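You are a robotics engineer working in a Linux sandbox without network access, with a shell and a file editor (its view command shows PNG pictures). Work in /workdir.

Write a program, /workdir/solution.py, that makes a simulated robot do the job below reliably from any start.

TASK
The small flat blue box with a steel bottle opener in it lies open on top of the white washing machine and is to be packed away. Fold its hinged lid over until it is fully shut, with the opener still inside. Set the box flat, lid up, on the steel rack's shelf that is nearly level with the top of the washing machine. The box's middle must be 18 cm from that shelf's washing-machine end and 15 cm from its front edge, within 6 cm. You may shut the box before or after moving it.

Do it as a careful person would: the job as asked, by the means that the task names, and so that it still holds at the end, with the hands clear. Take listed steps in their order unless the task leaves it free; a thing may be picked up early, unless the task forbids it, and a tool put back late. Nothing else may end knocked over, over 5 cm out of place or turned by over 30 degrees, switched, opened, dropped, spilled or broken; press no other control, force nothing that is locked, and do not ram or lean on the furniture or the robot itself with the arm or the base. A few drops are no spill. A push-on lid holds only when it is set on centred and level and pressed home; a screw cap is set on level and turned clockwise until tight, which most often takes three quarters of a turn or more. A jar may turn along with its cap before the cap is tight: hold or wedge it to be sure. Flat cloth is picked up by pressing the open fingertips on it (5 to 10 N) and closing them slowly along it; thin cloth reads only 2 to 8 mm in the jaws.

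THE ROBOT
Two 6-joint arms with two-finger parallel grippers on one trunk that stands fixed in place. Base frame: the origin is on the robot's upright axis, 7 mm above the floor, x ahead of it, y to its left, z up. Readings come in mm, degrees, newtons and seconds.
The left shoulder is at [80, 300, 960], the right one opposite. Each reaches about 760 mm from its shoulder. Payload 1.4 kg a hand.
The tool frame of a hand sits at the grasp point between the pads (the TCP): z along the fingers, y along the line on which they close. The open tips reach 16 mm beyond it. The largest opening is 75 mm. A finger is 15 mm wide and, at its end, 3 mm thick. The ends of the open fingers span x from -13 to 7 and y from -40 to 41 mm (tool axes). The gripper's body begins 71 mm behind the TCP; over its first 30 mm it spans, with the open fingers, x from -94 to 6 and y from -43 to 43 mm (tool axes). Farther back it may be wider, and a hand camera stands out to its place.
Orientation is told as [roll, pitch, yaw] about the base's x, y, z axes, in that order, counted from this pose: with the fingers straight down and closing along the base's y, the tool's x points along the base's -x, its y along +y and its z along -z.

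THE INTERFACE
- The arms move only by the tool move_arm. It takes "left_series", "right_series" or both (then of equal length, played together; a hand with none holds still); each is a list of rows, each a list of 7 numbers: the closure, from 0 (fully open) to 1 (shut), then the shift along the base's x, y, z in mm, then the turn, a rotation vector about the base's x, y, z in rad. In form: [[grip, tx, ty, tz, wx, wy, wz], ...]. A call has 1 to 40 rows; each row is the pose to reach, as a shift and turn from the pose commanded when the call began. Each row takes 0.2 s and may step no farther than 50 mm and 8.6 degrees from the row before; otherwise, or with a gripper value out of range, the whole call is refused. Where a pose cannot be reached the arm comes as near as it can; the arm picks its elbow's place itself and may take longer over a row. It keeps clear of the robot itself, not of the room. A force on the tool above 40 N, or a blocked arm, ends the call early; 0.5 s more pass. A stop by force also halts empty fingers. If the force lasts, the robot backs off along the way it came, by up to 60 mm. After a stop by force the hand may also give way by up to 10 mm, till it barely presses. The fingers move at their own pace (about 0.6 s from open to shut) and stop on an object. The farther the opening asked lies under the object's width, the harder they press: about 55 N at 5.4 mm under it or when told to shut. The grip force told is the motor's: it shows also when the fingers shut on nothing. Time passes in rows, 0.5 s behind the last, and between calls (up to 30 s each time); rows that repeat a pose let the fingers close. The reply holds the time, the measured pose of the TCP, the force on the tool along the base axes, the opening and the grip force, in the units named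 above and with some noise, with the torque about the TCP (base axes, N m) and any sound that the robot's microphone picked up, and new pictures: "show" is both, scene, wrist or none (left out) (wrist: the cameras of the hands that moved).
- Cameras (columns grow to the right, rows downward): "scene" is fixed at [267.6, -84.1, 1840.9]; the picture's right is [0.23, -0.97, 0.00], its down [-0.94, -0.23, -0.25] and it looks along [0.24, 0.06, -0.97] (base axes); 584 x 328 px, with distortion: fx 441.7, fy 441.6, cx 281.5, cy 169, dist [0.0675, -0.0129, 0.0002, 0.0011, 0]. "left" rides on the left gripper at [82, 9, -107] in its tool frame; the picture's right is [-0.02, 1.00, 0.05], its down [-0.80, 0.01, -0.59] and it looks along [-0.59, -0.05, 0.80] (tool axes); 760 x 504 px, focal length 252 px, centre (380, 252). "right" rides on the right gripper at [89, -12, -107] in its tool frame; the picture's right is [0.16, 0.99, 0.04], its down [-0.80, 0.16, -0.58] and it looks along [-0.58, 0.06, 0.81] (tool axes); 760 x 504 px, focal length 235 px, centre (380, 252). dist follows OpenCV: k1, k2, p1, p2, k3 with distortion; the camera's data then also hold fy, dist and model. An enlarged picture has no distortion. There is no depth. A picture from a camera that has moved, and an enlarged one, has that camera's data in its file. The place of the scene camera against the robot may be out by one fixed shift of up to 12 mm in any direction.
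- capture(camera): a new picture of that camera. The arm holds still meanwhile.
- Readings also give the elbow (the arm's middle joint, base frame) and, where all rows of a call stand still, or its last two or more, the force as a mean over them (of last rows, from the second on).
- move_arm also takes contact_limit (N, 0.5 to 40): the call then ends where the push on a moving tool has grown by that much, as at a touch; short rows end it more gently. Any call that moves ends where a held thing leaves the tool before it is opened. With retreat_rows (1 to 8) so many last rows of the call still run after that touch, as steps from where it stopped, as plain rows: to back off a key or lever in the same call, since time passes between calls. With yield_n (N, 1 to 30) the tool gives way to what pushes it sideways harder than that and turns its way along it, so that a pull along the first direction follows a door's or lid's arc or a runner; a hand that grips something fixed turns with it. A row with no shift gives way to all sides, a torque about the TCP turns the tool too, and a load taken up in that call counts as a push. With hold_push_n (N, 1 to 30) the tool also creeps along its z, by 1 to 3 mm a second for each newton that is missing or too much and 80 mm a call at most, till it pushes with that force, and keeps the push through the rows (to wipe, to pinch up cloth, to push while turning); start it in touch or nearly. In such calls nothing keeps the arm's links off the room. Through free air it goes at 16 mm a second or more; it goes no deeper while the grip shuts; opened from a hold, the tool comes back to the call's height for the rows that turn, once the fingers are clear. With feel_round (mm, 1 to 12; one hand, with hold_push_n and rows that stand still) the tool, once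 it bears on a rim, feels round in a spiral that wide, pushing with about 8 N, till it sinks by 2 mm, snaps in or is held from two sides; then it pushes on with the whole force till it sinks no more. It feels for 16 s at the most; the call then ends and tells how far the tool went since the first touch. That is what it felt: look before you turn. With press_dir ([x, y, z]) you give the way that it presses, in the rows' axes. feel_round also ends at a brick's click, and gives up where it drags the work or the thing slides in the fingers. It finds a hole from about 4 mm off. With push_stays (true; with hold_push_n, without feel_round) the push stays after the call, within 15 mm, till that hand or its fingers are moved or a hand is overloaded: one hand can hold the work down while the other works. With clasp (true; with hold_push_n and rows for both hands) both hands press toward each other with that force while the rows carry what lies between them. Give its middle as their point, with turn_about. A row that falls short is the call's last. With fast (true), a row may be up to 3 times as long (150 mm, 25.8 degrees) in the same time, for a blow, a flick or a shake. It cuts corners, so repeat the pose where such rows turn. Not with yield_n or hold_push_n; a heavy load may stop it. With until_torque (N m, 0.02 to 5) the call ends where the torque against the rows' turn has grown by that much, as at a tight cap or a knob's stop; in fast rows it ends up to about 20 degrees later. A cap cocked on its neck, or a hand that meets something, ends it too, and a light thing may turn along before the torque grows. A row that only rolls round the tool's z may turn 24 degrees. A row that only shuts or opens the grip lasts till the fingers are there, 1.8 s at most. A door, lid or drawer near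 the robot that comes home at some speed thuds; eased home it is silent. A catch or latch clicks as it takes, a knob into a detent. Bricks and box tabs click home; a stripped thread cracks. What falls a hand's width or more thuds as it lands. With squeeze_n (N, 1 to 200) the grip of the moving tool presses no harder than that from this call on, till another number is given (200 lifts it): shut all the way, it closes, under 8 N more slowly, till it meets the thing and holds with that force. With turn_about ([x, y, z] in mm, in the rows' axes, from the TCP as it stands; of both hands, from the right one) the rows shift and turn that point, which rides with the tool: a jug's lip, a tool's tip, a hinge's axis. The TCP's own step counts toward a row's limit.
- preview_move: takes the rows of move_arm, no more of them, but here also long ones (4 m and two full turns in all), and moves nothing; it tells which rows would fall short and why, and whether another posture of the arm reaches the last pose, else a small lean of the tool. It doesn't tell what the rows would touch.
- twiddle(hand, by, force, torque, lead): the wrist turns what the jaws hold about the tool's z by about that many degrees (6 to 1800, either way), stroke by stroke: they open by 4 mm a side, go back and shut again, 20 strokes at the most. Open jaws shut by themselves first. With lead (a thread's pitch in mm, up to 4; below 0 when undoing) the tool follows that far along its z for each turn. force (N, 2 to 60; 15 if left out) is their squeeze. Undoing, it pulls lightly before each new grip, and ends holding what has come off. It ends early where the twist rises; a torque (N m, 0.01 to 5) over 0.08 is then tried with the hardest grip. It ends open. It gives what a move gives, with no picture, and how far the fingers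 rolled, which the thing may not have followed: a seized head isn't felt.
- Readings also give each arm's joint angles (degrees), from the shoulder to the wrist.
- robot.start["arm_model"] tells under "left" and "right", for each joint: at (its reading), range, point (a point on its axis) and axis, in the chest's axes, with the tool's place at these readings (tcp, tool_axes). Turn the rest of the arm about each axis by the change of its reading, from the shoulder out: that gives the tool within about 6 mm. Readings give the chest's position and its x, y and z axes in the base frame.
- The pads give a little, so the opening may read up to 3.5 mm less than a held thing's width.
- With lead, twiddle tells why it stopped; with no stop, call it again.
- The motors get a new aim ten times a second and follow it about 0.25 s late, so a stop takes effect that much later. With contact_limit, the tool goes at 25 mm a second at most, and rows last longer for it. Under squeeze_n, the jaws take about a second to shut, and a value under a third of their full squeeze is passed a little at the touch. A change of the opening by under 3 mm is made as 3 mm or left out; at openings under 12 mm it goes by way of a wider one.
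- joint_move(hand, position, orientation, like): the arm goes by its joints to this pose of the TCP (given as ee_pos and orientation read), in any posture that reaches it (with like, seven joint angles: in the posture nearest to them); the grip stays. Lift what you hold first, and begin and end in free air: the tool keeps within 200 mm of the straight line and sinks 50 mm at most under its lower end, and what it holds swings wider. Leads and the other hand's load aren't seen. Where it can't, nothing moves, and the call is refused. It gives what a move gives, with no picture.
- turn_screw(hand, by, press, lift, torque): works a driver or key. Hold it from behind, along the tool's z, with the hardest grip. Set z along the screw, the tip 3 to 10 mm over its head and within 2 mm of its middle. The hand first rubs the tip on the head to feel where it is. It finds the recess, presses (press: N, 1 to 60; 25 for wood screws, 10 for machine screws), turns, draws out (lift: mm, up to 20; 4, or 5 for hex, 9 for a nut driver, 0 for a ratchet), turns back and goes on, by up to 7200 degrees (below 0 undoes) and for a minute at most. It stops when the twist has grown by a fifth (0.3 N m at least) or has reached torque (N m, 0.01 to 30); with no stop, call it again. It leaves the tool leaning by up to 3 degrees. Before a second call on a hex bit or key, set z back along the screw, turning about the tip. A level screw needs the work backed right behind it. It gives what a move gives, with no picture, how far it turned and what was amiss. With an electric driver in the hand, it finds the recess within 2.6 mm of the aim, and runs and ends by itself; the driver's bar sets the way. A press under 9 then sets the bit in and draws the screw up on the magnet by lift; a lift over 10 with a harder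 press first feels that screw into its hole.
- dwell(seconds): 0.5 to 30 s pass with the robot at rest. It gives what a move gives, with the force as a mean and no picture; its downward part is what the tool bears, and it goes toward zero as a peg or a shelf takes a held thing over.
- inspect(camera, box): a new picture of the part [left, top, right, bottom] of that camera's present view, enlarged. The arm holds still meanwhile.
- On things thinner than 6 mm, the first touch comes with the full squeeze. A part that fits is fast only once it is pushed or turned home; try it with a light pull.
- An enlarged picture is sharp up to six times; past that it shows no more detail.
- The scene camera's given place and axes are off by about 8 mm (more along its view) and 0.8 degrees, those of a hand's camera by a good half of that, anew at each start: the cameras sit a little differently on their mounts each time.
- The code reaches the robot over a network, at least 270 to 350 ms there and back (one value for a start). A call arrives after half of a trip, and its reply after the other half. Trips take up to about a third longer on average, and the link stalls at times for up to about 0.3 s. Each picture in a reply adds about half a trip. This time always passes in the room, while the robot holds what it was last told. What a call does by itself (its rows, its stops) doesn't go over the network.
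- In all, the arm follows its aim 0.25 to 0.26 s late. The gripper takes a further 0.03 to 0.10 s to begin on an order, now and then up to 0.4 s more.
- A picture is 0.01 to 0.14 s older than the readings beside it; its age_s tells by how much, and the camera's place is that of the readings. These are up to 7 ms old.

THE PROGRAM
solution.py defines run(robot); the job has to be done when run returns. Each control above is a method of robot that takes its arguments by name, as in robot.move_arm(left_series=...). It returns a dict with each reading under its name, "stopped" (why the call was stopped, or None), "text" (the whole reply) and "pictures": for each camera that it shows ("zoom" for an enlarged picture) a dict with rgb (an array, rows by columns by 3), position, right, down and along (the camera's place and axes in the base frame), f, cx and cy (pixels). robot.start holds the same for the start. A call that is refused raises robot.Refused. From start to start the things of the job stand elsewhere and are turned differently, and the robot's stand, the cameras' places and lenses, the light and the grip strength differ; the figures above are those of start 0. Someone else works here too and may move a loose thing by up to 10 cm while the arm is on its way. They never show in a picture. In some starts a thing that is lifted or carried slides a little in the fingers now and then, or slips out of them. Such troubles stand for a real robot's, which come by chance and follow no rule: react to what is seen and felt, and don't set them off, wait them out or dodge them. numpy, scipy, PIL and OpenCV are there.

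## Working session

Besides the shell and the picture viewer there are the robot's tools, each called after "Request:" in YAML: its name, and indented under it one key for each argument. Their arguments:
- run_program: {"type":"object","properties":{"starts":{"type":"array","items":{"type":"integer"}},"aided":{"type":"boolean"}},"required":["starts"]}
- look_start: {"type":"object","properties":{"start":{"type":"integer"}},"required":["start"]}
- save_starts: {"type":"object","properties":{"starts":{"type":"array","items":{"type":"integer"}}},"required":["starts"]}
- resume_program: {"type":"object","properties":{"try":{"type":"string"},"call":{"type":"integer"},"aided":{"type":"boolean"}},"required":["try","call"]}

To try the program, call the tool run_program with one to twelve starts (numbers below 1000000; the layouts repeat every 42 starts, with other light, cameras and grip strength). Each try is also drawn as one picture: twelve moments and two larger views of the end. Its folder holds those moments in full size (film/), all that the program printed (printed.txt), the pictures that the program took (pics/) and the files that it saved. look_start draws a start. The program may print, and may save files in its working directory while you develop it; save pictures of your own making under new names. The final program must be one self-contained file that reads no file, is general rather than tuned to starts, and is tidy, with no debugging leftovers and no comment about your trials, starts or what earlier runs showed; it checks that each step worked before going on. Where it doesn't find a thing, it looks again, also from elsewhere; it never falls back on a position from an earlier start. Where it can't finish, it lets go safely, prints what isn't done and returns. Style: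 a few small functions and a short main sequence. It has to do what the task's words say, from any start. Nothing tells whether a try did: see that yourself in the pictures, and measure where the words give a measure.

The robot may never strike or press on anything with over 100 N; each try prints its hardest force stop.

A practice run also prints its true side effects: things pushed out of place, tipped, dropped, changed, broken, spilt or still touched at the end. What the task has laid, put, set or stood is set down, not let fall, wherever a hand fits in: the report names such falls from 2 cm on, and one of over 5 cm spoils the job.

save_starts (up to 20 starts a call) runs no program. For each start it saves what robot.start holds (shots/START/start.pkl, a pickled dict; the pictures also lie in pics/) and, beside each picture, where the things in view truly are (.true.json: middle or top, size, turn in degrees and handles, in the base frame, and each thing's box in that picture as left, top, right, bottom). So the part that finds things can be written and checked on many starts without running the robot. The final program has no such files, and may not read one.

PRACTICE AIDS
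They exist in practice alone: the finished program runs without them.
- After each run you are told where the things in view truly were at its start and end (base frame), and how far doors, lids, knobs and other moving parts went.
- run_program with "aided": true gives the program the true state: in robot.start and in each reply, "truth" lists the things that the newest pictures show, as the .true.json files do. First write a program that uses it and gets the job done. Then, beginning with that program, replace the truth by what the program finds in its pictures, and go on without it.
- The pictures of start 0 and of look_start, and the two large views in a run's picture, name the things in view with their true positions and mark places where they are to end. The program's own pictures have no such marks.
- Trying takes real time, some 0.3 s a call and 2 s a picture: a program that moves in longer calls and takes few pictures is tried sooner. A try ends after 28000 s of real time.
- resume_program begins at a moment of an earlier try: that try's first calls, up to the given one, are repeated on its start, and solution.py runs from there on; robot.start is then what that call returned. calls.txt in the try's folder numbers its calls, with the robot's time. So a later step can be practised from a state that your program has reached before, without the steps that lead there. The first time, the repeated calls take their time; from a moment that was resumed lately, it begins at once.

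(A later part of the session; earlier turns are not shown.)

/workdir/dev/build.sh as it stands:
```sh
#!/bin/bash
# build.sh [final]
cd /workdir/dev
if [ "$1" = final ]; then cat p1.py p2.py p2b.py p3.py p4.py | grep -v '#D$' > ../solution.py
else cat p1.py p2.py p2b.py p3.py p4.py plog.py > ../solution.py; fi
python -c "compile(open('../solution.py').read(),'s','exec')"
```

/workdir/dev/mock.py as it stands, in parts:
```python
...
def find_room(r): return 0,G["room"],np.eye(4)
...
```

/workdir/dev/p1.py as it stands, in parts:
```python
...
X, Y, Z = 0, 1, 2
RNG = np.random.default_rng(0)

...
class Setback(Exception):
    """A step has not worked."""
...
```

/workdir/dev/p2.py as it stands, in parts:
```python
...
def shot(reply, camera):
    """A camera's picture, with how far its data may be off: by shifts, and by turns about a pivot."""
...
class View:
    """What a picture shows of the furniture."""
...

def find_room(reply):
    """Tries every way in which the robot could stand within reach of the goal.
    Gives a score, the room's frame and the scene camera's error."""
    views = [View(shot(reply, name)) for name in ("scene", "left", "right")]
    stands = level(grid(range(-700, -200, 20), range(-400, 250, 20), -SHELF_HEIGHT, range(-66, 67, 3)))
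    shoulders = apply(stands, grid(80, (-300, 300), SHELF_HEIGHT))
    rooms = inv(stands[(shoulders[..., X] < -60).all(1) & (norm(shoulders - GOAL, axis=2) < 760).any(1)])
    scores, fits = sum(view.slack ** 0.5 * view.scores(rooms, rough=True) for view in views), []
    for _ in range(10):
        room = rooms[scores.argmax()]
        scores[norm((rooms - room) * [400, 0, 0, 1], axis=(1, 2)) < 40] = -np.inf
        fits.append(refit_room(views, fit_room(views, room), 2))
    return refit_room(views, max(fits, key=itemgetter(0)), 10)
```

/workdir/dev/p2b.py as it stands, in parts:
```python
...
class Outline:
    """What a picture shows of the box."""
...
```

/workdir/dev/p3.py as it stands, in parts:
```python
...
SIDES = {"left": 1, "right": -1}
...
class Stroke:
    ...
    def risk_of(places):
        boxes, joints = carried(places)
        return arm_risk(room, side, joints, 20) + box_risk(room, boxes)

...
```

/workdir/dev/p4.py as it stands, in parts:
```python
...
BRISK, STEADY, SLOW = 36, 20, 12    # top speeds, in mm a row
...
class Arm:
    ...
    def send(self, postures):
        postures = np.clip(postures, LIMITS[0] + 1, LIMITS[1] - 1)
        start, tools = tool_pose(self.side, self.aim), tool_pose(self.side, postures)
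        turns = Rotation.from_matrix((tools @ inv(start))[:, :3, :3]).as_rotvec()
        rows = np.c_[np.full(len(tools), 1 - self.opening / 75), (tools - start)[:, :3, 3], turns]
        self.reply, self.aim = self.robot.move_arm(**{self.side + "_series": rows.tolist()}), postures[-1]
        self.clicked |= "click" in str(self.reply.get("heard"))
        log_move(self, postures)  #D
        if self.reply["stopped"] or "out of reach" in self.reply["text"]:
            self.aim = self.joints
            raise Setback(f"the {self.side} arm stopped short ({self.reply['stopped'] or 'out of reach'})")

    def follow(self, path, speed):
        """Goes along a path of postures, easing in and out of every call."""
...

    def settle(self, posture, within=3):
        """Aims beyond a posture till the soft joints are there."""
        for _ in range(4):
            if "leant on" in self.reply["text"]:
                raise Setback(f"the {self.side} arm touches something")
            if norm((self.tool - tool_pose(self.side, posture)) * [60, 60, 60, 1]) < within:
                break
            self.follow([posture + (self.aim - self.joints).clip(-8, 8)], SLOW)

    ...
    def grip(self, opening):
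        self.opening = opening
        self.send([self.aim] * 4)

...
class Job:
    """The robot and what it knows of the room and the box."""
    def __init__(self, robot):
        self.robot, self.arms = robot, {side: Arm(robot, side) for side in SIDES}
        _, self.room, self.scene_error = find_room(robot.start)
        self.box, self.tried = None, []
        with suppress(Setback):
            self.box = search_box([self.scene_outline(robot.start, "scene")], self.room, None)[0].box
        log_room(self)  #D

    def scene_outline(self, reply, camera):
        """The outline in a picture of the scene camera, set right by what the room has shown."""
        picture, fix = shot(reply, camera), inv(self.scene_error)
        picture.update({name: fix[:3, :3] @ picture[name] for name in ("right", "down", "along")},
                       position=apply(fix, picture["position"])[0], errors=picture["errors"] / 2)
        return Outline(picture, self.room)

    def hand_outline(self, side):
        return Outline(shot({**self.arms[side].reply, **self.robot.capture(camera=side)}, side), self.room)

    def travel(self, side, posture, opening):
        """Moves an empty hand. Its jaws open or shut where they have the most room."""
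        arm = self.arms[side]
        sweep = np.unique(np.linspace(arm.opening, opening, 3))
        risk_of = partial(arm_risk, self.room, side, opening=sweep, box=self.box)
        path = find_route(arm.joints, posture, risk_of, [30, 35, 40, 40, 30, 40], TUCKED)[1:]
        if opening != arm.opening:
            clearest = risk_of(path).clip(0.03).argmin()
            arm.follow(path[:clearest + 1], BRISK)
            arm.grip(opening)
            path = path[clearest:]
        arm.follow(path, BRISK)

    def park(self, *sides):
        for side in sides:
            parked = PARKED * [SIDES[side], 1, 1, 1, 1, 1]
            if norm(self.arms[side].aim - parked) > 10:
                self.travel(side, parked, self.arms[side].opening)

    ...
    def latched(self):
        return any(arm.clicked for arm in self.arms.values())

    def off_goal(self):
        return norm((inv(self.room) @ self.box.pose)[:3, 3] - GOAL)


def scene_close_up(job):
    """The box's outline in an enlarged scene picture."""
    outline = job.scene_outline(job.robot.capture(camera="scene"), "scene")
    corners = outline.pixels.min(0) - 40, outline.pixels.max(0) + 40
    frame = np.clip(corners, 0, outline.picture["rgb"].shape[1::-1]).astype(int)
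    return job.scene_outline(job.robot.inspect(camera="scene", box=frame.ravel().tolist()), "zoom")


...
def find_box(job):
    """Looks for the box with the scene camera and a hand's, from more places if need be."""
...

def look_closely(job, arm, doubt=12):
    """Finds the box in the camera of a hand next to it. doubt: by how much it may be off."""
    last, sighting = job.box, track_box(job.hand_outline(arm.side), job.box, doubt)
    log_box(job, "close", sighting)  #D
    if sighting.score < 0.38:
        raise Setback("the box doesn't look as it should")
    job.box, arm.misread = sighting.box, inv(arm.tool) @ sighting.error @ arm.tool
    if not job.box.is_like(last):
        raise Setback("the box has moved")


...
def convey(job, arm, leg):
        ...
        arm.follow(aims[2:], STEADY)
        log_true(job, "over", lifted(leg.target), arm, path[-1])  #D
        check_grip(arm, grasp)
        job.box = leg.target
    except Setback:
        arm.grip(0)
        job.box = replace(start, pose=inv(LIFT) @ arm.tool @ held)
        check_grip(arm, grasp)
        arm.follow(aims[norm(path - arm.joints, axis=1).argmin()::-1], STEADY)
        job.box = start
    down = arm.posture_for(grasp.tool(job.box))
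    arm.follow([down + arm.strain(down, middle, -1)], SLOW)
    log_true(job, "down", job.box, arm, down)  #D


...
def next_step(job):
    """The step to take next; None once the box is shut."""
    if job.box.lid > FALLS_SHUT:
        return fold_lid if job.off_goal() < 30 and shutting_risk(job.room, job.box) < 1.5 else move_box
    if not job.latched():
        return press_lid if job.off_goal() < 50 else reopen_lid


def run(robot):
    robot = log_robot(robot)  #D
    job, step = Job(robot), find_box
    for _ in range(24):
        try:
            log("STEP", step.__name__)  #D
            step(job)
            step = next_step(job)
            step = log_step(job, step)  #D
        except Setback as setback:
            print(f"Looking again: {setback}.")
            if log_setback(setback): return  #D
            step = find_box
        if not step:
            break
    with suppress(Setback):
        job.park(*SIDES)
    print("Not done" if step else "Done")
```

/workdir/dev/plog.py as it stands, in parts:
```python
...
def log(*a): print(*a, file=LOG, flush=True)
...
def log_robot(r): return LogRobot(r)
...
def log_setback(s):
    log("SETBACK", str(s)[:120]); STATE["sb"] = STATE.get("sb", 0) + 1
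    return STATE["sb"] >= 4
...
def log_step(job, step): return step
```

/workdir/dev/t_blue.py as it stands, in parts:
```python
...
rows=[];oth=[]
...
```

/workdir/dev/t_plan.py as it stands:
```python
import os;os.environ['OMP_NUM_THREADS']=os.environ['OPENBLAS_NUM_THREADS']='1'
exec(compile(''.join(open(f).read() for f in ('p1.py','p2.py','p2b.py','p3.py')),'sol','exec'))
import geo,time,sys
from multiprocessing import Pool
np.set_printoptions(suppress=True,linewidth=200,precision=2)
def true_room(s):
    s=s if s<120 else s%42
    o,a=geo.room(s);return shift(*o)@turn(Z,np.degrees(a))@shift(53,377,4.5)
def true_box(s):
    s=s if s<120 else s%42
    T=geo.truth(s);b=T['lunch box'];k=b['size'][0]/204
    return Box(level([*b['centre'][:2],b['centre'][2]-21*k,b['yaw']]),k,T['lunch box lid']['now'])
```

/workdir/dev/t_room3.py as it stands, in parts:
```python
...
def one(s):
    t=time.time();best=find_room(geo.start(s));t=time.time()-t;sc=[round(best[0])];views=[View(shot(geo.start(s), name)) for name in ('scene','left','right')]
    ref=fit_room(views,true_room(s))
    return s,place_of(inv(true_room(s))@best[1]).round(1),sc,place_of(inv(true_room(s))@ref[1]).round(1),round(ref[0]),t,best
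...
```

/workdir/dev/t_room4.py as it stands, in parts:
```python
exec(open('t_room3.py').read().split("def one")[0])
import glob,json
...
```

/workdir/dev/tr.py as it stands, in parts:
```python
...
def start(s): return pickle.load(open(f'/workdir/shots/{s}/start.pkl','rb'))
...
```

```bash
cd /workdir/dev && python - <<'E'
s=open('p2.py').read()
s=s.replace('''def find_room(reply):''','''def find_room(pictures):''').replace('''    views = [View(shot(reply, name)) for name in ("scene", "left", "right")]
''','''    views = [View(picture) for picture in pictures]
''')
open('p2.py','w').write(s)
s=open('t_room3.py').read()
s=s.replace("find_room(geo.start(s))","find_room([shot(geo.start(s),n) for n in CAMERAS])")
open('t_room3.py','w').write(s)
s=open('p1.py').read()
s=s.replace("RNG = np","CAMERAS = \"scene\", \"left\", \"right\"\nRNG = np")
open('p1.py','w').write(s)
s=open('p4.py').read()
s=s.replace('''    def settle(self''','''    def retrace(self, path):
        """Goes back along a path from where the arm has stopped, even if it is stopped again."""
        for _ in range(3):
            with suppress(Setback):
                return self.follow(path[norm(path - self.joints, axis=1).argmin()::-1], STEADY)

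    def settle(self''')
s=s.replace("arm.follow(aims[norm(path - arm.joints, axis=1).argmin()::-1], STEADY)","arm.retrace(aims)")
s=s.replace('''        _, self.room, self.scene_error = find_room(robot.start)
''','''        self.survey()
''')
s=s.replace('''    def scene_outline(self''','''    def survey(self, *pictures):
        """Finds the room in the first pictures and these."""
        first = [shot(self.robot.start, camera) for camera in CAMERAS]
        _, self.room, self.scene_error = find_room([*first, *pictures])

    def capture(self, camera):
        readings = self.arms[camera].reply if camera in SIDES else {}
        return shot({**readings, **self.robot.capture(camera=camera)}, camera)

    def scene_outline(self''')
s=s.replace('''    def scene_outline(self, reply, camera):''','''    def scene_outline(self, picture):''').replace("        picture, fix = shot(reply, camera), inv(self.scene_error)\n","        fix = inv(self.scene_error)\n")
s=s.replace('self.scene_outline(robot.start, "scene")','self.scene_outline(shot(robot.start, "scene"))')
s=s.replace('job.scene_outline(job.robot.capture(camera="scene"), "scene")','job.scene_outline(job.capture("scene"))')
s=s.replace('job.scene_outline(job.robot.inspect(camera="scene", box=frame.ravel().tolist()), "zoom")','job.scene_outline(shot(job.robot.inspect(camera="scene", box=frame.ravel().tolist()), "zoom"))')
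s=s.replace('''Outline(shot({**self.arms[side].reply, **self.robot.capture(camera=side)}, side), self.room)''','Outline(self.capture(side), self.room)')
a=s.index('        if opening != arm.opening:');b=s.index('    def park(')
s=s[:a]+'''        try:
            if opening != arm.opening:
                clearest = risk_of(path).clip(0.03).argmin()
                arm.follow(path[:clearest + 1], BRISK)
                arm.grip(opening)
                path = path[clearest:]
            arm.follow(path, BRISK)
        except Setback:
            arm.retrace(path)
            raise

'''+s[b:]
s=s.replace('''def look_closely(''','''def look_all_round(job):
    job.survey(*map(job.capture, CAMERAS))
    find_box(job)


def look_closely(''')
a=s.index('def run(robot):')
s=s[:a]+'''def shortfalls(job):
    if not job.box:
        return ["the box has not been found"]
    checks = {"the box is not at its place": job.off_goal() < 60, "its lid is not shut": job.latched()}
    return [words for words, met in checks.items() if not met]


def run(robot):
    robot = log_robot(robot)  #D
    job, step, patience = Job(robot), find_box, 40
    while step and patience > 0:
        try:
            log("STEP", step.__name__)  #D
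            step(job)
            step, patience = next_step(job), patience - 1
            step = log_step(job, step)  #D
        except Setback as setback:
            print(f"Looking again: {setback}.")
            if log_setback(setback): return  #D
            step, patience = look_all_round if step is find_box else find_box, patience - 3
    for side in SIDES:
        with suppress(Setback):
            job.park(side)
    print(f"Not done: {' and '.join(shortfalls(job))}." if shortfalls(job) else "The box is packed away.")
'''
s=s.replace('''        self.reply, self.aim = self.robot.move_arm(**{self.side + "_series": rows.tolist()}), postures[-1]
''','''        try:
            self.reply, self.aim = self.robot.move_arm(**{self.side + "_series": rows.tolist()}), postures[-1]
        except self.robot.Refused as refusal:
            raise Setback(f"a move was refused ({refusal})") from refusal
''')
open('p4.py','w').write(s)
E
./build.sh; time python mock.py
```

```text
0 |rlid70 FRONT [150,150,45] sl0.1 sl0.2 The box is packed away. risk 0.10 146s (9)
1 |lwall55 [120,-195,-60] |llid70 [150,150,-15] sl0.1 sl0.2 The box is packed away. risk 0.13 167s (13)
2 sr0.0 |rwall99 [120,-195,-60] |llid70 [150,150,-30] sl0.1 sl0.2 The box is packed away. risk 0.11 190s (16)
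3 |rlid70 [30,-195,150] |llid70 FRONT [150,162,150] sl0.1 sl0.2 The box is packed away. risk 0.10 189s (15)
4 sr0.1 |lwall55 FRONT [150,150,-30] sl0.1 sl0.2 The box is packed away. risk 0.37 168s (11)
5 sr0.0 |rwall99 [165,-150,-60] |llid70 [150,150,-30] sl0.1 sl0.2 The box is packed away. risk 0.12 179s (20)
6 sl0.0 |lwall99 [30,-195,-90] |llid70 [150,150,-30] sl0.1 sl0.2 The box is packed away. risk 0.19 217s (17)
7 |rlid70 FRONT [150,150,45] sl0.1 sl0.3 The box is packed away. risk 0.18 177s (7)
8 |rlid0 [30,-285,15] |llid0 FRONT [150,150,0] sl0.1 sl0.2 The box is packed away. risk 0.18 205s (11)
9 sr0.0 |lwall99 FRONT [150,150,-45] sl0.2 sl0.2 The box is packed away. risk 0.14 197s (12)
10 |rlid70 FRONT [150,150,45] sl0.1 sl0.2 The box is packed away. risk 0.44 154s (18)
11 sr0.0 |rwall99 [120,-195,-60] |llid70 [150,150,-30] sl0.2 sl0.2 The box is packed away. risk 0.15 195s (14)
12 |rlid70 [165,-150,-165] |lwall99 [162,138,-135] sl0.9 ! travel [19,47,46,87,0,-7] ! reach [19,47,46,87,0,-7] sl0.2 The box is packed away. risk 0.80 186s (13)
13 |rlid77 FRONT [150,162,150] sr0.1 sl0.2 The box is packed away. risk 0.13 163s (11)
14 ! travel [0,26,93,60,0,0] ! travel [0,27,93,60,0,0] sl0.1 |rlid77 [160,115,-135] |lwall99 [150,150,-30] sl0.3 sl0.2 The box is packed away. risk 3.97 230s (18)
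15 sr0.0 |rwall99 [120,-195,-60] |llid70 [150,150,-30] sl0.1 sl0.2 The box is packed away. risk 0.11 184s (15)
16 sr0.0 |lwall55 [165,-150,-30] ! convey [-17,26,106,9,-23,-16] ! let_go [-17,26,106,9,-23,-16] ! let_go [-17,26,106,9,-23,-16] |llid0 [150,150,-15] sl0.1 sl0.2 The box is packed away. risk 0.47 207s (18)
17 |rwall99 [120,-195,-60] |llid70 [150,150,-30] sl0.1 sl0.2 The box is packed away. risk 0.11 175s (11)
18 sr0.1 |llid0 FRONT [150,150,90] sl0.1 sl0.2 The box is packed away. risk 0.10 153s (11)
19 sr0.2 |llid70 FRONT [150,150,135] sl0.1 sl0.2 The box is packed away. risk 0.12 161s (10)
20 |rwall99 [255,-150,-30] |llid70 [150,150,-30] sl0.1 sl0.2 The box is packed away. risk 0.16 167s (18)
21 sr0.0 |rwall99 [210,-150,-45] |llid70 [150,150,-30] sl0.2 sl0.2 The box is packed away. risk 0.16 189s (14)
22 sr0.0 |lwall55 FRONT [150,150,-15] sl0.1 sl0.2 The box is packed away. risk 0.12 172s (17)
23 sr0.2 |rlid0 [30,-195,90] |llid0 FRONT [150,162,90] sl0.1 sl0.2 The box is packed away. risk 0.12 190s (15)
24 |rwall55 FRONT [150,150,-15] sl0.1 sl0.2 The box is packed away. risk 0.15 141s (10)
25 |llid70 FRONT [150,150,150] sr0.1 sl0.2 The box is packed away. risk 0.17 197s (11)
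26 sr0.2 |llid70 FRONT [150,150,135] sl0.1 sl0.2 The box is packed away. risk 0.15 162s (10)
27 sr0.2 |llid45 FRONT [162,162,135] sl0.1 sl0.2 The box is packed away. risk 0.08 157s (11)
28 |rlid70 FRONT [150,150,45] sl0.1 sl0.2 The box is packed away. risk 0.08 144s (8)
29 sr0.1 |lwall55 FRONT [150,150,-30] sl0.1 sl0.2 The box is packed away. risk 0.12 162s (18)
30 sr0.1 |rlid45 FRONT [150,150,60] sl0.1 sl0.2 The box is packed away. risk 0.08 175s (13)
31 sr0.0 |rwall99 FRONT [138,138,-30] sl0.1 sl0.2 The box is packed away. risk 0.27 157s (15)
32 ! travel [-1,24,92,59,0,0] |rlid45 [160,115,-150] |lwall99 [150,150,-30] sl0.1 sl0.2 The box is packed away. risk 0.73 193s (15)
33 |rlid0 FRONT [150,150,60] sl0.1 sl0.2 The box is packed away. risk 0.14 147s (8)
34 sr0.0 |llid70 [150,150,-45] sl0.2 sl0.2 The box is packed away. risk 0.15 152s (13)
35 sr0.4 |llid70 FRONT [150,150,150] sl0.2 sl0.2 The box is packed away. risk 0.17 169s (10)
36 |rlid0 [162,138,-150] sr0.2 sl0.2 The box is packed away. risk 0.26 153s (8)
37 sr0.1 |rlid45 FRONT [150,150,60] sl0.1 sl0.2 The box is packed away. risk 0.11 159s (13)
38 sl0.0 |lwall55 [120,-195,-60] |llid70 [150,150,-30] sl0.2 sl0.2 The box is packed away. risk 0.22 185s (17)
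39 sr0.1 |rlid45 [205,70,-165] |lwall55 [150,150,150] sl0.2 sl0.2 The box is packed away. risk 0.15 181s (46)
40 sr0.2 |rlid0 [30,-195,90] |llid0 FRONT [150,150,90] sl0.1 sl0.2 The box is packed away. risk 0.14 188s (17)
41 sl0.2 |llid0 [75,-240,135] |rlid70 [30,-330,-165] |lwall55 [75,-195,-75] |llid77 [150,150,-30] sl0.2 sl0.2 The box is packed away. risk 0.18 294s (29)
real	5m6.190s
user	9m37.374s
sys	0m14.482s
```

```bash
cd /workdir/dev && ./build.sh
```

```text
(no output)
```

Request:
run_program:
  starts: [168,169,170,171,172,173,174,175,176,177,178,179]
  aided: true

```text
start 168: the program ran to its end; ended at 226 s after 55 calls; force stops 0; side effects: none; picture: runs/028_start168/film.png
truly, at the start (base frame, mm): lunch box middle [574.0, -211.0, 864.0], turned 25.0 degrees; lunch box lid middle [544.0, -146.0, 961.0], turned to 75.0 degrees (shut 0.0, open 105.0); washing machine program dial middle [418.0, -389.0, 769.0], turned to 0.0 degrees (shut 0.0, open 315.0); washing machine soap drawer middle [504.0, -206.0, 762.0], slid to 0.0 (shut 0.0, open 200.0); bottle opener middle [587.0, -238.0, 849.0], turned 25.0 degrees; washing machine power button middle [431.0, -544.0, 753.0], slid to -0.0 (shut 0.0, open 2.0); washing machine start button middle [434.0, -649.0, 753.0], slid to -0.0 (shut 0.0, open 2.0); glasses case middle [698.0, -554.0, 863.0], turned -71.0 degrees; blue hot box upper catch middle [350.0, 136.0, 508.0], turned to -0.0 degrees (shut 0.0, open 90.0)
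truly, at the end (base frame, mm): lunch box middle [611.0, 127.0, 794.0], turned 30.0 degrees; lunch box lid middle [613.0, 125.0, 838.0], turned to -0.0 degrees (shut 0.0, open 105.0); washing machine power button middle [431.0, -544.0, 753.0], slid to -0.0 (shut 0.0, open 2.0); washing machine program dial middle [418.0, -389.0, 769.0], turned to 0.0 degrees (shut 0.0, open 315.0)
truly, parts that move: lunch box lid turns from 0 (shut) to 105 (open) degrees: 75 at the start, -0 to 105 on the way, -0 at the end; washing machine program dial turns from 0 (shut) to 315 (open) degrees: 0 at the start, 0 to 0 on the way, 0 at the end; washing machine soap drawer slides from 0 (shut) to 200 (open) mm: 0 at the start, 0 to 0 on the way, 0 at the end; washing machine power button slides from 0 (shut) to 2 (open) mm: -0 at the start, -0 to -0 on the way, -0 at the end; washing machine start button slides from 0 (shut) to 2 (open) mm: -0 at the start, -0 to -0 on the way, -0 at the end; blue hot box upper catch turns from 0 (shut) to 90 (open) degrees: -0 at the start, -0 to -0 on the way, -0 at the end
The box is packed away.

start 169: the program ran to its end; ended at 232 s after 73 calls; force stops 0; side effects: none; picture: runs/028_start169/film.png
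truly, at the start (base frame, mm): lunch box middle [544.0, 274.0, 873.0], turned -6.0 degrees; lunch box lid middle [558.0, 394.0, 968.0], turned to 105.0 degrees (shut 0.0, open 105.0); washing machine program dial middle [509.0, 47.0, 776.0], turned to 0.0 degrees (shut 0.0, open 315.0); blue hot box upper catch middle [109.0, 394.0, 515.0], turned to -0.0 degrees (shut 0.0, open 90.0)
truly, at the end (base frame, mm): lunch box middle [310.0, 568.0, 803.0], turned 29.0 degrees; lunch box lid middle [311.0, 565.0, 852.0], turned to -0.0 degrees (shut 0.0, open 105.0); bottle opener middle [334.0, 546.0, 786.0], turned 30.0 degrees
truly, parts that move: lunch box lid turns from 0 (shut) to 105 (open) degrees: 105 at the start, -0 to 105 on the way, -0 at the end; washing machine program dial turns from 0 (shut) to 315 (open) degrees: 0 at the start, 0 to 0 on the way, 0 at the end; blue hot box upper catch turns from 0 (shut) to 90 (open) degrees: -0 at the start, -0 to -0 on the way, -0 at the end; washing machine soap drawer slides from 0 (shut) to 200 (open) mm: 0 at the start, 0 to 0 on the way, 0 at the end; washing machine power button slides from 0 (shut) to 2 (open) mm: -0 at the start, -0 to -0 on the way, -0 at the end; washing machine start button slides from 0 (shut) to 2 (open) mm: -0 at the start, -0 to -0 on the way, -0 at the end
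The box is packed away.

start 170: the program ran to its end; ended at 472 s after 144 calls; force stops 0; side effects: none; picture: runs/028_start170/film.png
truly, at the start (base frame, mm): lunch box middle [595.0, -302.0, 871.0], turned -144.0 degrees; lunch box lid middle [642.0, -365.0, 978.0], turned to 75.1 degrees (shut 0.0, open 105.0); washing machine soap drawer middle [439.0, -261.0, 768.0], slid to 0.0 (shut 0.0, open 200.0); washing machine program dial middle [334.0, -434.0, 775.0], turned to 0.0 degrees (shut 0.0, open 315.0); bottle opener middle [577.0, -278.0, 855.0], turned -144.0 degrees; blue hot box upper catch middle [323.0, 96.0, 514.0], turned to -0.0 degrees (shut 0.0, open 90.0)
truly, at the end (base frame, mm): lunch box middle [590.0, 71.0, 801.0], turned -37.0 degrees; lunch box lid middle [588.0, 69.0, 850.0], turned to -0.0 degrees (shut 0.0, open 105.0); washing machine program dial middle [334.0, -434.0, 775.0], turned to 0.0 degrees (shut 0.0, open 315.0); washing machine power button middle [329.0, -589.0, 759.0], slid to -0.0 (shut 0.0, open 2.0); washing machine start button middle [321.0, -694.0, 759.0], slid to -0.0 (shut 0.0, open 2.0)
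truly, parts that move: lunch box lid turns from 0 (shut) to 105 (open) degrees: 75.1 at the start, -0 to 105 on the way, -0 at the end; washing machine soap drawer slides from 0 (shut) to 200 (open) mm: 0 at the start, 0 to 0 on the way, 0 at the end; washing machine program dial turns from 0 (shut) to 315 (open) degrees: 0 at the start, 0 to 0 on the way, 0 at the end; blue hot box upper catch turns from 0 (shut) to 90 (open) degrees: -0 at the start, -0 to -0 on the way, -0 at the end; washing machine power button slides from 0 (shut) to 2 (open) mm: -0 at the start, -0 to -0 on the way, -0 at the end; washing machine start button slides from 0 (shut) to 2 (open) mm: -0 at the start, -0 to -0 on the way, -0 at the end
Looking again: the box is not in the jaws.
Looking again: the box has moved.
Looking again: the box doesn't look as it should.
The box is packed away.

start 171: the program ran to its end; ended at 267 s after 73 calls; force stops 0; side effects: none; picture: runs/028_start171/film.png
truly, at the start (base frame, mm): lunch box middle [714.0, -164.0, 875.0], turned 152.0 degrees; lunch box lid middle [679.0, -232.0, 978.0], turned to 75.1 degrees (shut 0.0, open 105.0); washing machine program dial middle [456.0, -286.0, 779.0], turned to 0.0 degrees (shut 0.0, open 315.0); washing machine power button middle [452.0, -441.0, 763.0], slid to -0.0 (shut 0.0, open 2.0); washing machine soap drawer middle [562.0, -113.0, 772.0], slid to 0.0 (shut 0.0, open 200.0); washing machine start button middle [444.0, -546.0, 763.0], slid to -0.0 (shut 0.0, open 2.0); bottle opener middle [727.0, -138.0, 859.0], turned 152.0 degrees; blue hot box upper catch middle [446.0, 244.0, 518.0], turned to -0.0 degrees (shut 0.0, open 90.0); washing machine door middle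 [464.0, -293.0, 445.0], turned to 0.0 degrees (shut 0.0, open 130.0)
truly, at the end (base frame, mm): lunch box middle [706.0, 256.0, 805.0], turned 148.0 degrees; lunch box lid middle [708.0, 258.0, 852.0], turned to -0.0 degrees (shut 0.0, open 105.0)
truly, parts that move: lunch box lid turns from 0 (shut) to 105 (open) degrees: 75.1 at the start, -0 to 105 on the way, -0 at the end; washing machine program dial turns from 0 (shut) to 315 (open) degrees: 0 at the start, 0 to 0 on the way, 0 at the end; washing machine power button slides from 0 (shut) to 2 (open) mm: -0 at the start, -0 to -0 on the way, -0 at the end; washing machine soap drawer slides from 0 (shut) to 200 (open) mm: 0 at the start, 0 to 0 on the way, 0 at the end; washing machine start button slides from 0 (shut) to 2 (open) mm: -0 at the start, -0 to -0 on the way, -0 at the end; blue hot box upper catch turns from 0 (shut) to 90 (open) degrees: -0 at the start, -0 to -0 on the way, -0 at the end; washing machine door turns from 0 (shut) to 130 (open) degrees: 0 at the start, 0 to 0 on the way, 0 at the end; tumble dryer water tank slides from 0 (shut) to 200 (open) mm: 0 at the start, 0 to 0 on the way, 0 at the end
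The box is packed away.

start 172: the program ran to its end; ended at 286 s after 87 calls; force stops 0; side effects: none; picture: runs/028_start172/film.png
truly, at the start (base frame, mm): lunch box middle [597.0, -207.0, 862.0], turned -76.0 degrees; lunch box lid middle [667.0, -189.0, 961.0], turned to 75.0 degrees (shut 0.0, open 105.0); washing machine program dial middle [485.0, -340.0, 768.0], turned to 0.0 degrees (shut 0.0, open 315.0); bottle opener middle [568.0, -215.0, 847.0], turned -76.0 degrees; washing machine power button middle [498.0, -495.0, 752.0], slid to -0.0 (shut 0.0, open 2.0); washing machine soap drawer middle [571.0, -157.0, 761.0], slid to 0.0 (shut 0.0, open 200.0); washing machine start button middle [501.0, -600.0, 752.0], slid to -0.0 (shut 0.0, open 2.0); blue hot box upper catch middle [416.0, 185.0, 506.0], turned to -0.0 degrees (shut 0.0, open 90.0)
truly, at the end (base frame, mm): lunch box middle [694.0, 194.0, 792.0], turned -35.0 degrees; lunch box lid middle [692.0, 192.0, 837.0], turned to -0.0 degrees (shut 0.0, open 105.0)
truly, parts that move: lunch box lid turns from 0 (shut) to 105 (open) degrees: 75 at the start, -0 to 105 on the way, -0 at the end; washing machine program dial turns from 0 (shut) to 315 (open) degrees: 0 at the start, 0 to 0 on the way, 0 at the end; washing machine power button slides from 0 (shut) to 2 (open) mm: -0 at the start, -0 to -0 on the way, -0 at the end; washing machine soap drawer slides from 0 (shut) to 200 (open) mm: 0 at the start, 0 to 0 on the way, 0 at the end; washing machine start button slides from 0 (shut) to 2 (open) mm: -0 at the start, -0 to -0 on the way, -0 at the end; blue hot box upper catch turns from 0 (shut) to 90 (open) degrees: -0 at the start, -0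 to -0 on the way, -0 at the end
The box is packed away.

start 173: the program ran to its end; ended at 257 s after 78 calls; force stops 0; side effects: none; picture: runs/028_start173/film.png
truly, at the start (base frame, mm): lunch box middle [489.0, -258.0, 876.0], turned -124.0 degrees; lunch box lid middle [549.0, -299.0, 978.0], turned to 72.7 degrees (shut 0.0, open 105.0); washing machine program dial middle [320.0, -342.0, 780.0], turned to 0.0 degrees (shut 0.0, open 315.0); bottle opener middle [464.0, -242.0, 860.0], turned -124.0 degrees; washing machine soap drawer middle [424.0, -168.0, 773.0], slid to 0.0 (shut 0.0, open 200.0); washing machine power button middle [318.0, -498.0, 764.0], slid to -0.0 (shut 0.0, open 2.0); washing machine start button middle [311.0, -602.0, 764.0], slid to -0.0 (shut 0.0, open 2.0); blue hot box upper catch middle [303.0, 187.0, 519.0], turned to -0.0 degrees (shut 0.0, open 90.0); washing machine door middle [328.0, -350.0, 446.0], turned to 0.0 degrees (shut 0.0, open 130.0)
truly, at the end (base frame, mm): lunch box middle [573.0, 170.0, 806.0], turned -38.0 degrees; lunch box lid middle [572.0, 168.0, 852.0], turned to -0.0 degrees (shut 0.0, open 105.0); washing machine power button middle [318.0, -498.0, 764.0], slid to -0.0 (shut 0.0, open 2.0); washing machine start button middle [311.0, -602.0, 764.0], slid to -0.0 (shut 0.0, open 2.0); washing machine program dial middle [320.0, -342.0, 780.0], turned to 0.0 degrees (shut 0.0, open 315.0)
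truly, parts that move: lunch box lid turns from 0 (shut) to 105 (open) degrees: 72.7 at the start, -0 to 105 on the way, -0 at the end; washing machine program dial turns from 0 (shut) to 315 (open) degrees: 0 at the start, 0 to 0 on the way, 0 at the end; washing machine soap drawer slides from 0 (shut) to 200 (open) mm: 0 at the start, 0 to 0 on the way, 0 at the end; washing machine power button slides from 0 (shut) to 2 (open) mm: -0 at the start, -0 to -0 on the way, -0 at the end; washing machine start button slides from 0 (shut) to 2 (open) mm: -0 at the start, -0 to -0 on the way, -0 at the end; blue hot box upper catch turns from 0 (shut) to 90 (open) degrees: -0 at the start, -0 to -0 on the way, -0 at the end; washing machine door turns from 0 (shut) to 130 (open) degrees: 0 at the start, 0 to 0 on the way, 0 at the end
The box is packed away.

start 174: the program ran to its end; ended at 292 s after 85 calls; force stops 0; side effects: none; picture: runs/028_start174/film.png
truly, at the start (base frame, mm): lunch box middle [566.0, 249.0, 870.0], turned -129.0 degrees; lunch box lid middle [623.0, 203.0, 969.0], turned to 75.0 degrees (shut 0.0, open 105.0); washing machine program dial middle [553.0, 59.0, 775.0], turned to 0.0 degrees (shut 0.0, open 315.0)
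truly, at the end (base frame, mm): lunch box middle [270.0, 548.0, 800.0], turned 17.0 degrees; lunch box lid middle [271.0, 546.0, 845.0], turned to -0.0 degrees (shut 0.0, open 105.0); bottle opener middle [289.0, 529.0, 785.0], turned 18.0 degrees
truly, parts that move: lunch box lid turns from 0 (shut) to 105 (open) degrees: 75 at the start, -0 to 105 on the way, -0 at the end; washing machine program dial turns from 0 (shut) to 315 (open) degrees: 0 at the start, 0 to 0 on the way, 0 at the end; washing machine soap drawer slides from 0 (shut) to 200 (open) mm: 0 at the start, 0 to 0 on the way, 0 at the end; washing machine power button slides from 0 (shut) to 2 (open) mm: -0 at the start, -0 to -0 on the way, -0 at the end; blue hot box upper catch turns from 0 (shut) to 90 (open) degrees: -0 at the start, -0 to -0 on the way, -0 at the end
The box is packed away.

start 175: the program ran to its end; ended at 240 s after 54 calls; force stops 0; side effects: none; picture: runs/028_start175/film.png
truly, at the start (base frame, mm): lunch box middle [589.0, -210.0, 880.0], turned 49.0 degrees; lunch box lid middle [538.0, -166.0, 973.0], turned to 75.0 degrees (shut 0.0, open 105.0); washing machine program dial middle [437.0, -317.0, 786.0], turned to 0.0 degrees (shut 0.0, open 315.0); washing machine power button middle [441.0, -472.0, 770.0], slid to -0.0 (shut 0.0, open 2.0); washing machine soap drawer middle [533.0, -139.0, 779.0], slid to 0.0 (shut 0.0, open 200.0); bottle opener middle [612.0, -229.0, 866.0], turned 49.0 degrees; washing machine start button middle [438.0, -577.0, 770.0], slid to -0.0 (shut 0.0, open 2.0); blue hot box upper catch middle [398.0, 212.0, 525.0], turned to -0.0 degrees (shut 0.0, open 90.0)
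truly, at the end (base frame, mm): lunch box middle [673.0, 211.0, 810.0], turned 38.0 degrees; lunch box lid middle [675.0, 210.0, 852.0], turned to -0.0 degrees (shut 0.0, open 105.0)
truly, parts that move: lunch box lid turns from 0 (shut) to 105 (open) degrees: 75 at the start, -0 to 105 on the way, -0 at the end; washing machine program dial turns from 0 (shut) to 315 (open) degrees: 0 at the start, 0 to 0 on the way, 0 at the end; washing machine power button slides from 0 (shut) to 2 (open) mm: -0 at the start, -0 to -0 on the way, -0 at the end; washing machine soap drawer slides from 0 (shut) to 200 (open) mm: 0 at the start, 0 to 0 on the way, 0 at the end; washing machine start button slides from 0 (shut) to 2 (open) mm: -0 at the start, -0 to -0 on the way, -0 at the end; blue hot box upper catch turns from 0 (shut) to 90 (open) degrees: -0 at the start, -0 to -0 on the way, -0 at the end; tumble dryer water tank slides from 0 (shut) to 200 (open) mm: 0 at the start, 0 to 0 on the way, 0 at the end; tumble dryer program dial turns from 0 (shut) to 315 (open) degrees: 0 at the start, 0 to 0 on the way, 0 at the end
The box is packed away.

start 176: the program ran to its end; ended at 197 s after 54 calls; force stops 0; side effects: none; picture: runs/028_start176/film.png
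truly, at the start (base frame, mm): lunch box middle [558.0, -117.0, 879.0], turned 95.0 degrees; lunch box lid middle [437.0, -129.0, 975.0], turned to 105.0 degrees (shut 0.0, open 105.0); washing machine program dial middle [421.0, -269.0, 783.0], turned to 0.0 degrees (shut 0.0, open 315.0); washing machine power button middle [447.0, -422.0, 767.0], slid to -0.0 (shut 0.0, open 2.0); washing machine start button middle [459.0, -526.0, 767.0], slid to -0.0 (shut 0.0, open 2.0); washing machine soap drawer middle [491.0, -79.0, 776.0], slid to 0.0 (shut 0.0, open 200.0); bottle opener middle [588.0, -114.0, 862.0], turned 95.0 degrees; blue hot box upper catch middle [308.0, 249.0, 521.0], turned to -0.0 degrees (shut 0.0, open 90.0)
truly, at the end (base frame, mm): lunch box middle [570.0, 283.0, 809.0], turned 98.0 degrees; lunch box lid middle [573.0, 283.0, 859.0], turned to -0.0 degrees (shut 0.0, open 105.0)
truly, parts that move: lunch box lid turns from 0 (shut) to 105 (open) degrees: 105 at the start, -0 to 105 on the way, -0 at the end; washing machine program dial turns from 0 (shut) to 315 (open) degrees: 0 at the start, 0 to 0 on the way, 0 at the end; washing machine power button slides from 0 (shut) to 2 (open) mm: -0 at the start, -0 to -0 on the way, -0 at the end; washing machine start button slides from 0 (shut) to 2 (open) mm: -0 at the start, -0 to -0 on the way, -0 at the end; washing machine soap drawer slides from 0 (shut) to 200 (open) mm: 0 at the start, 0 to 0 on the way, 0 at the end; blue hot box upper catch turns from 0 (shut) to 90 (open) degrees: -0 at the start, -0 to -0 on the way, -0 at the end
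The box is packed away.

start 177: the program ran to its end; ended at 271 s after 69 calls; force stops 0; side effects: none; picture: runs/028_start177/film.png
truly, at the start (base frame, mm): lunch box middle [466.0, -265.0, 870.0], turned -99.0 degrees; lunch box lid middle [534.0, -276.0, 964.0], turned to 75.0 degrees (shut 0.0, open 105.0); bottle opener middle [436.0, -261.0, 856.0], turned -99.0 degrees; washing machine program dial middle [343.0, -407.0, 776.0], turned to 0.0 degrees (shut 0.0, open 315.0); washing machine soap drawer middle [450.0, -235.0, 770.0], slid to 0.0 (shut 0.0, open 200.0); washing machine power button middle [338.0, -562.0, 760.0], slid to -0.0 (shut 0.0, open 2.0); washing machine start button middle [329.0, -666.0, 760.0], slid to -0.0 (shut 0.0, open 2.0); blue hot box upper catch middle [335.0, 123.0, 515.0], turned to -0.0 degrees (shut 0.0, open 90.0)
truly, at the end (base frame, mm): lunch box middle [595.0, 88.0, 800.0], turned -58.0 degrees; lunch box lid middle [593.0, 86.0, 843.0], turned to -0.0 degrees (shut 0.0, open 105.0); washing machine power button middle [338.0, -562.0, 760.0], slid to -0.0 (shut 0.0, open 2.0); washing machine program dial middle [343.0, -407.0, 776.0], turned to 0.0 degrees (shut 0.0, open 315.0); washing machine start button middle [329.0, -666.0, 760.0], slid to -0.0 (shut 0.0, open 2.0)
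truly, parts that move: lunch box lid turns from 0 (shut) to 105 (open) degrees: 75 at the start, -0 to 105 on the way, -0 at the end; washing machine program dial turns from 0 (shut) to 315 (open) degrees: 0 at the start, 0 to 0 on the way, 0 at the end; washing machine soap drawer slides from 0 (shut) to 200 (open) mm: 0 at the start, 0 to 0 on the way, 0 at the end; washing machine power button slides from 0 (shut) to 2 (open) mm: -0 at the start, -0 to -0 on the way, -0 at the end; washing machine start button slides from 0 (shut) to 2 (open) mm: -0 at the start, -0 to -0 on the way, -0 at the end; blue hot box upper catch turns from 0 (shut) to 90 (open) degrees: -0 at the start, -0 to -0 on the way, -0 at the end; tumble dryer water tank slides from 0 (shut) to 200 (open) mm: 0 at the start, 0 to 0 on the way, 0 at the end
The box is packed away.

start 178: the program ran to its end; ended at 259 s after 75 calls; force stops 0; side effects: none; picture: runs/028_start178/film.png
truly, at the start (base frame, mm): lunch box middle [658.0, -82.0, 877.0], turned 4.0 degrees; lunch box lid middle [653.0, -15.0, 974.0], turned to 71.9 degrees (shut 0.0, open 105.0); washing machine program dial middle [407.0, -250.0, 782.0], turned to 0.0 degrees (shut 0.0, open 315.0); washing machine power button middle [426.0, -404.0, 766.0], slid to -0.0 (shut 0.0, open 2.0); washing machine start button middle [433.0, -508.0, 766.0], slid to -0.0 (shut 0.0, open 2.0); washing machine soap drawer middle [486.0, -63.0, 775.0], slid to 0.0 (shut 0.0, open 200.0); bottle opener middle [661.0, -112.0, 862.0], turned 4.0 degrees; blue hot box upper catch middle [319.0, 273.0, 521.0], turned to -0.0 degrees (shut 0.0, open 90.0); washing machine door middle [416.0, -256.0, 448.0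], turned to 0.0 degrees (shut 0.0, open 130.0); tumble dryer water tank middle [502.0, -721.0, 774.0], slid to 0.0 (shut 0.0, open 200.0)
truly, at the end (base frame, mm): lunch box middle [573.0, 288.0, 807.0], turned 3.0 degrees; lunch box lid middle [573.0, 285.0, 851.0], turned to -0.0 degrees (shut 0.0, open 105.0)
truly, parts that move: lunch box lid turns from 0 (shut) to 105 (open) degrees: 71.9 at the start, -0 to 105 on the way, -0 at the end; washing machine program dial turns from 0 (shut) to 315 (open) degrees: 0 at the start, 0 to 0 on the way, 0 at the end; washing machine power button slides from 0 (shut) to 2 (open) mm: -0 at the start, -0 to -0 on the way, -0 at the end; washing machine start button slides from 0 (shut) to 2 (open) mm: -0 at the start, -0 to -0 on the way, -0 at the end; washing machine soap drawer slides from 0 (shut) to 200 (open) mm: 0 at the start, 0 to 0 on the way, 0 at the end; blue hot box upper catch turns from 0 (shut) to 90 (open) degrees: -0 at the start, -0 to -0 on the way, -0 at the end; washing machine door turns from 0 (shut) to 130 (open) degrees: 0 at the start, 0 to 0 on the way, 0 at the end; tumble dryer water tank slides from 0 (shut) to 200 (open) mm: 0 at the start, 0 to 0 on the way, 0 at the end
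The box is packed away.

start 179: the program ran to its end; ended at 411 s after 105 calls; force stops 0; side effects: none; picture: runs/028_start179/film.png
truly, at the start (base frame, mm): lunch box middle [569.0, -259.0, 875.0], turned -151.0 degrees; lunch box lid middle [605.0, -325.0, 977.0], turned to 75.1 degrees (shut 0.0, open 105.0); washing machine program dial middle [406.0, -340.0, 779.0], turned to 0.0 degrees (shut 0.0, open 315.0); washing machine power button middle [407.0, -495.0, 763.0], slid to -0.0 (shut 0.0, open 2.0); bottle opener middle [554.0, -233.0, 859.0], turned -151.0 degrees; washing machine soap drawer middle [505.0, -164.0, 772.0], slid to 0.0 (shut 0.0, open 200.0); washing machine start button middle [402.0, -600.0, 763.0], slid to -0.0 (shut 0.0, open 2.0); glasses case middle [616.0, -522.0, 871.0], turned -53.0 degrees; blue hot box upper catch middle [377.0, 189.0, 517.0], turned to -0.0 degrees (shut 0.0, open 90.0)
truly, at the end (base frame, mm): lunch box middle [583.0, -171.0, 875.0], turned -63.0 degrees; lunch box lid middle [684.0, -119.0, 965.0], turned to 105.0 degrees (shut 0.0, open 105.0); bottle opener middle [555.0, -186.0, 859.0], turned -62.0 degrees; washing machine soap drawer middle [505.0, -164.0, 772.0], slid to 0.0 (shut 0.0, open 200.0); washing machine power button middle [407.0, -495.0, 763.0], slid to -0.0 (shut 0.0, open 2.0); washing machine start button middle [402.0, -600.0, 763.0], slid to -0.0 (shut 0.0, open 2.0)
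truly, parts that move: lunch box lid turns from 0 (shut) to 105 (open) degrees: 75.1 at the start, 75.1 to 105 on the way, 105 at the end; washing machine program dial turns from 0 (shut) to 315 (open) degrees: 0 at the start, 0 to 0 on the way, 0 at the end; washing machine power button slides from 0 (shut) to 2 (open) mm: -0 at the start, -0 to -0 on the way, -0 at the end; washing machine soap drawer slides from 0 (shut) to 200 (open) mm: 0 at the start, 0 to 0 on the way, 0 at the end; washing machine start button slides from 0 (shut) to 2 (open) mm: -0 at the start, -0 to -0 on the way, -0 at the end; blue hot box upper catch turns from 0 (shut) to 90 (open) degrees: -0 at the start, -0 to -0 on the way, -0 at the end; tumble dryer water tank slides from 0 (shut) to 200 (open) mm: 0 at the start, 0 to 0 on the way, 0 at the end; washing machine door turns from 0 (shut) to 130 (open) degrees: 0 at the start, 0 to 0 on the way, 0 at the end
Looking again: the box has moved.
Looking again: the box has moved.
Looking again: the box has moved.
Looking again: the box has moved.
```

```bash
cd /workdir/dev; python rep.py 028; grep -v '^  ' ../runs/028_start179/log.txt | ./lg | sed -n '14,40p'; echo; grep -v '^  ' ../runs/028_start170/log.txt | ./lg | grep -B3 SETB
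```

```text
168 roomerr [ 3.1 -6.9 -7.2  0.1] end [145. 133.  -1.  28.] -0.0 legs ['rlid'] min match 0.64
   tilt 21 0 6
169 roomerr [ 4.2 -3.1 -6.2 -0.3] end [150. 139.  -1. -14.] -0.0 legs ['lwall', 'llid'] min match 0.46
   tilt 50 7 1
170 roomerr [ 7.8 -7.9 -2.7 -0.2] end [153. 146.  -2. -33.] -0.0 legs ['rwall', 'rwall', 'llid', 'lwall'] min match 0.37
   tilt 27 0 5
   at release 30 [  7. -58. -26.  64.] tilt 2
   tilt 52 0 5
   tilt 57 7 0
171 roomerr [ 1.4  6.6 -2.9  0.8] end [143. 183.  -1. 153.] -0.0 legs ['rlid', 'llid'] min match 0.63
   tilt 49 5 0
172 roomerr [ 2.4 -8.  -2.6 -0.5] end [162. 151.  -2. -37.] -0.0 legs ['rwall', 'lwall'] min match 0.4
   tilt 60 11 5
   at release 62 [ 3.  9. -8. -6.] tilt 5
173 roomerr [ 3.5  6.  -5.3 -0.3] end [154. 151.  -1. -34.] -0.0 legs ['rwall', 'llid'] min match 0.58
174 roomerr [-4.4 10.3 -4.1 -0.3] end [137. 151.  -1. -34.] -0.0 legs ['lwall', 'llid'] min match 0.52
175 roomerr [ 3.1 17.5 -7.9 -1. ] end [159. 157.  -1.  39.] -0.0 legs ['rlid'] min match 0.83
176 roomerr [  4.9 -11.5  -6.3  -0.1] end [148. 154.  -2.  91.] -0.0 legs ['llid'] min match 0.6
177 roomerr [ 5.8 -5.3 -5.4  0. ] end [146. 137.  -1. -53.] -0.0 legs ['lwall'] min match 0.52
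178 roomerr [ 3.3 -4.4 -3.2 -0.3] end [138. 148.  -1.  -1.] -0.0 legs ['llid', 'llid'] min match 0.79
179 roomerr [-2.3 -6.3 -6.2 -0.3] end [ 106. -200.   69.  -60.] 105.0 legs ['rwall', 'llid', 'llid', 'llid', 'llid'] min match 0.62
32 over ERR [2 2 2 0] 0 t 5 [-4 -3 -1]
33 down ERR [11 -0 -8 0] 0 t 3 [-13 0 1]
37 close [107 -200 70 -60 ] size 1.041 lid 106 match 0.95 stray 0.00 ERR [-1 -7 -5 0] 0 t 0
STEP move_box
LEG left lid [-70 -35 57] 2.41 [150 150 0 -30] q [-21 62 42 -1 43 -6]
42 close [109 -200 70 -59] size 1.041 lid 107 match 0.71 stray 0.00 ERR [0 -7 -4 0] 2 t 0
46 close [76 -192 71 -74 ] size 1.041 lid 107 match 0.82 stray 0.01 ERR [-32 2 -4 -13] 2 t 0
SETBACK the box has moved
STEP find_box
53 scene lead 0.15 [103 -200 70 -59] size 1.054 lid 105 match 0.42 stray 0.00 ERR [-5 -7 -5 0] 0 t 0
58 afar lead 0.52 [106 -200 70 -59] size 1.053 lid 106 match 0.66 stray 0.00 ERR [-3 -7 -5 0] 0 t 0
STEP move_box
LEG left lid [-70 -35 57] 2.42 [150 150 0 -30] q [-21 61 44 -2 43 -6]
63 close [109 -202 70 -60 ] size 1.053 lid 107 match 0.67 stray 0.00 ERR [-0 -9 -5 0] 2 t 0
66 close [74 -190 71 -74] size 1.053 lid 107 match 0.68 stray 0.00 ERR [-34 4 -4 -14] 2 t 0
SETBACK the box has moved
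STEP find_box
73 scene lead 0.15 [103 -200 70 -59] size 1.053 lid 105 match 0.42 stray 0.00 ERR [-5 -7 -5 0] 0 t 0
76 afar lead 0.51 [106 -200 70 -59] size 1.053 lid 106 match 0.66 stray 0.00 ERR [-2 -7 -5 0] 0 t 0
STEP move_box
LEG left lid [-70 -35 57] 2.43 [150 150 0 -30] q [-21 61 44 -2 42 -6]
81 close [110 -204 70 -60] size 1.053 lid 107 match 0.66 stray 0.00 ERR [0 -10 -4 -0] 1 t 0
84 close [75 -192 71 -74] size 1.053 lid 107 match 0.85 stray 0.00 ERR [-33 2 -4 -14] 2 t 0
SETBACK the box has moved
STEP find_box
91 scene lead 0.15 [103 -200 70 -59] size 1.052 lid 106 match 0.42 stray 0.00 ERR [-5 -7 -5 0] 0 t 0
94 afar lead 0.51 [106 -201 70 -59] size 1.053 lid 106 match 0.66 stray 0.00 ERR [-3 -8 -5 0] 0 t 0

24 close [177 -212 80 -140] size 1.089 lid 106 match 0.92 stray 0.00 ERR [-1 4 8 -1 ] 0 t 0
26 gripped ERR [-3 1 8 -2 ] 0 t 0 
29 lifted ERR [8 8 22 -4 ] 0 t 2 [-3 0 -2 ]
SETBACK the box is not in the jaws
--
77 over ERR [22 -1 12 2] 0 t 5 [-0 1 -19]
78 down ERR [27 -4 -5 4] 0 t 2 [-2 1 3 ]
82 close [115 152 2 -38] size 1.104 lid 104 match 0.99 stray 0.00 ERR [-5 0 1 -3] -0 t 0
SETBACK the box has moved
--
STEP fold_lid
119 close [148 154 2 -31] size 1.109 lid 105 match 0.90 stray 0.00 ERR [4 -0 1 1] 0 t 0
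124 close [153 163 2 -34] size 1.109 lid 3 match 0.37 stray 0.00 ERR [10 8 1 -2] 0 t 0
SETBACK the box doesn't look as it should
```

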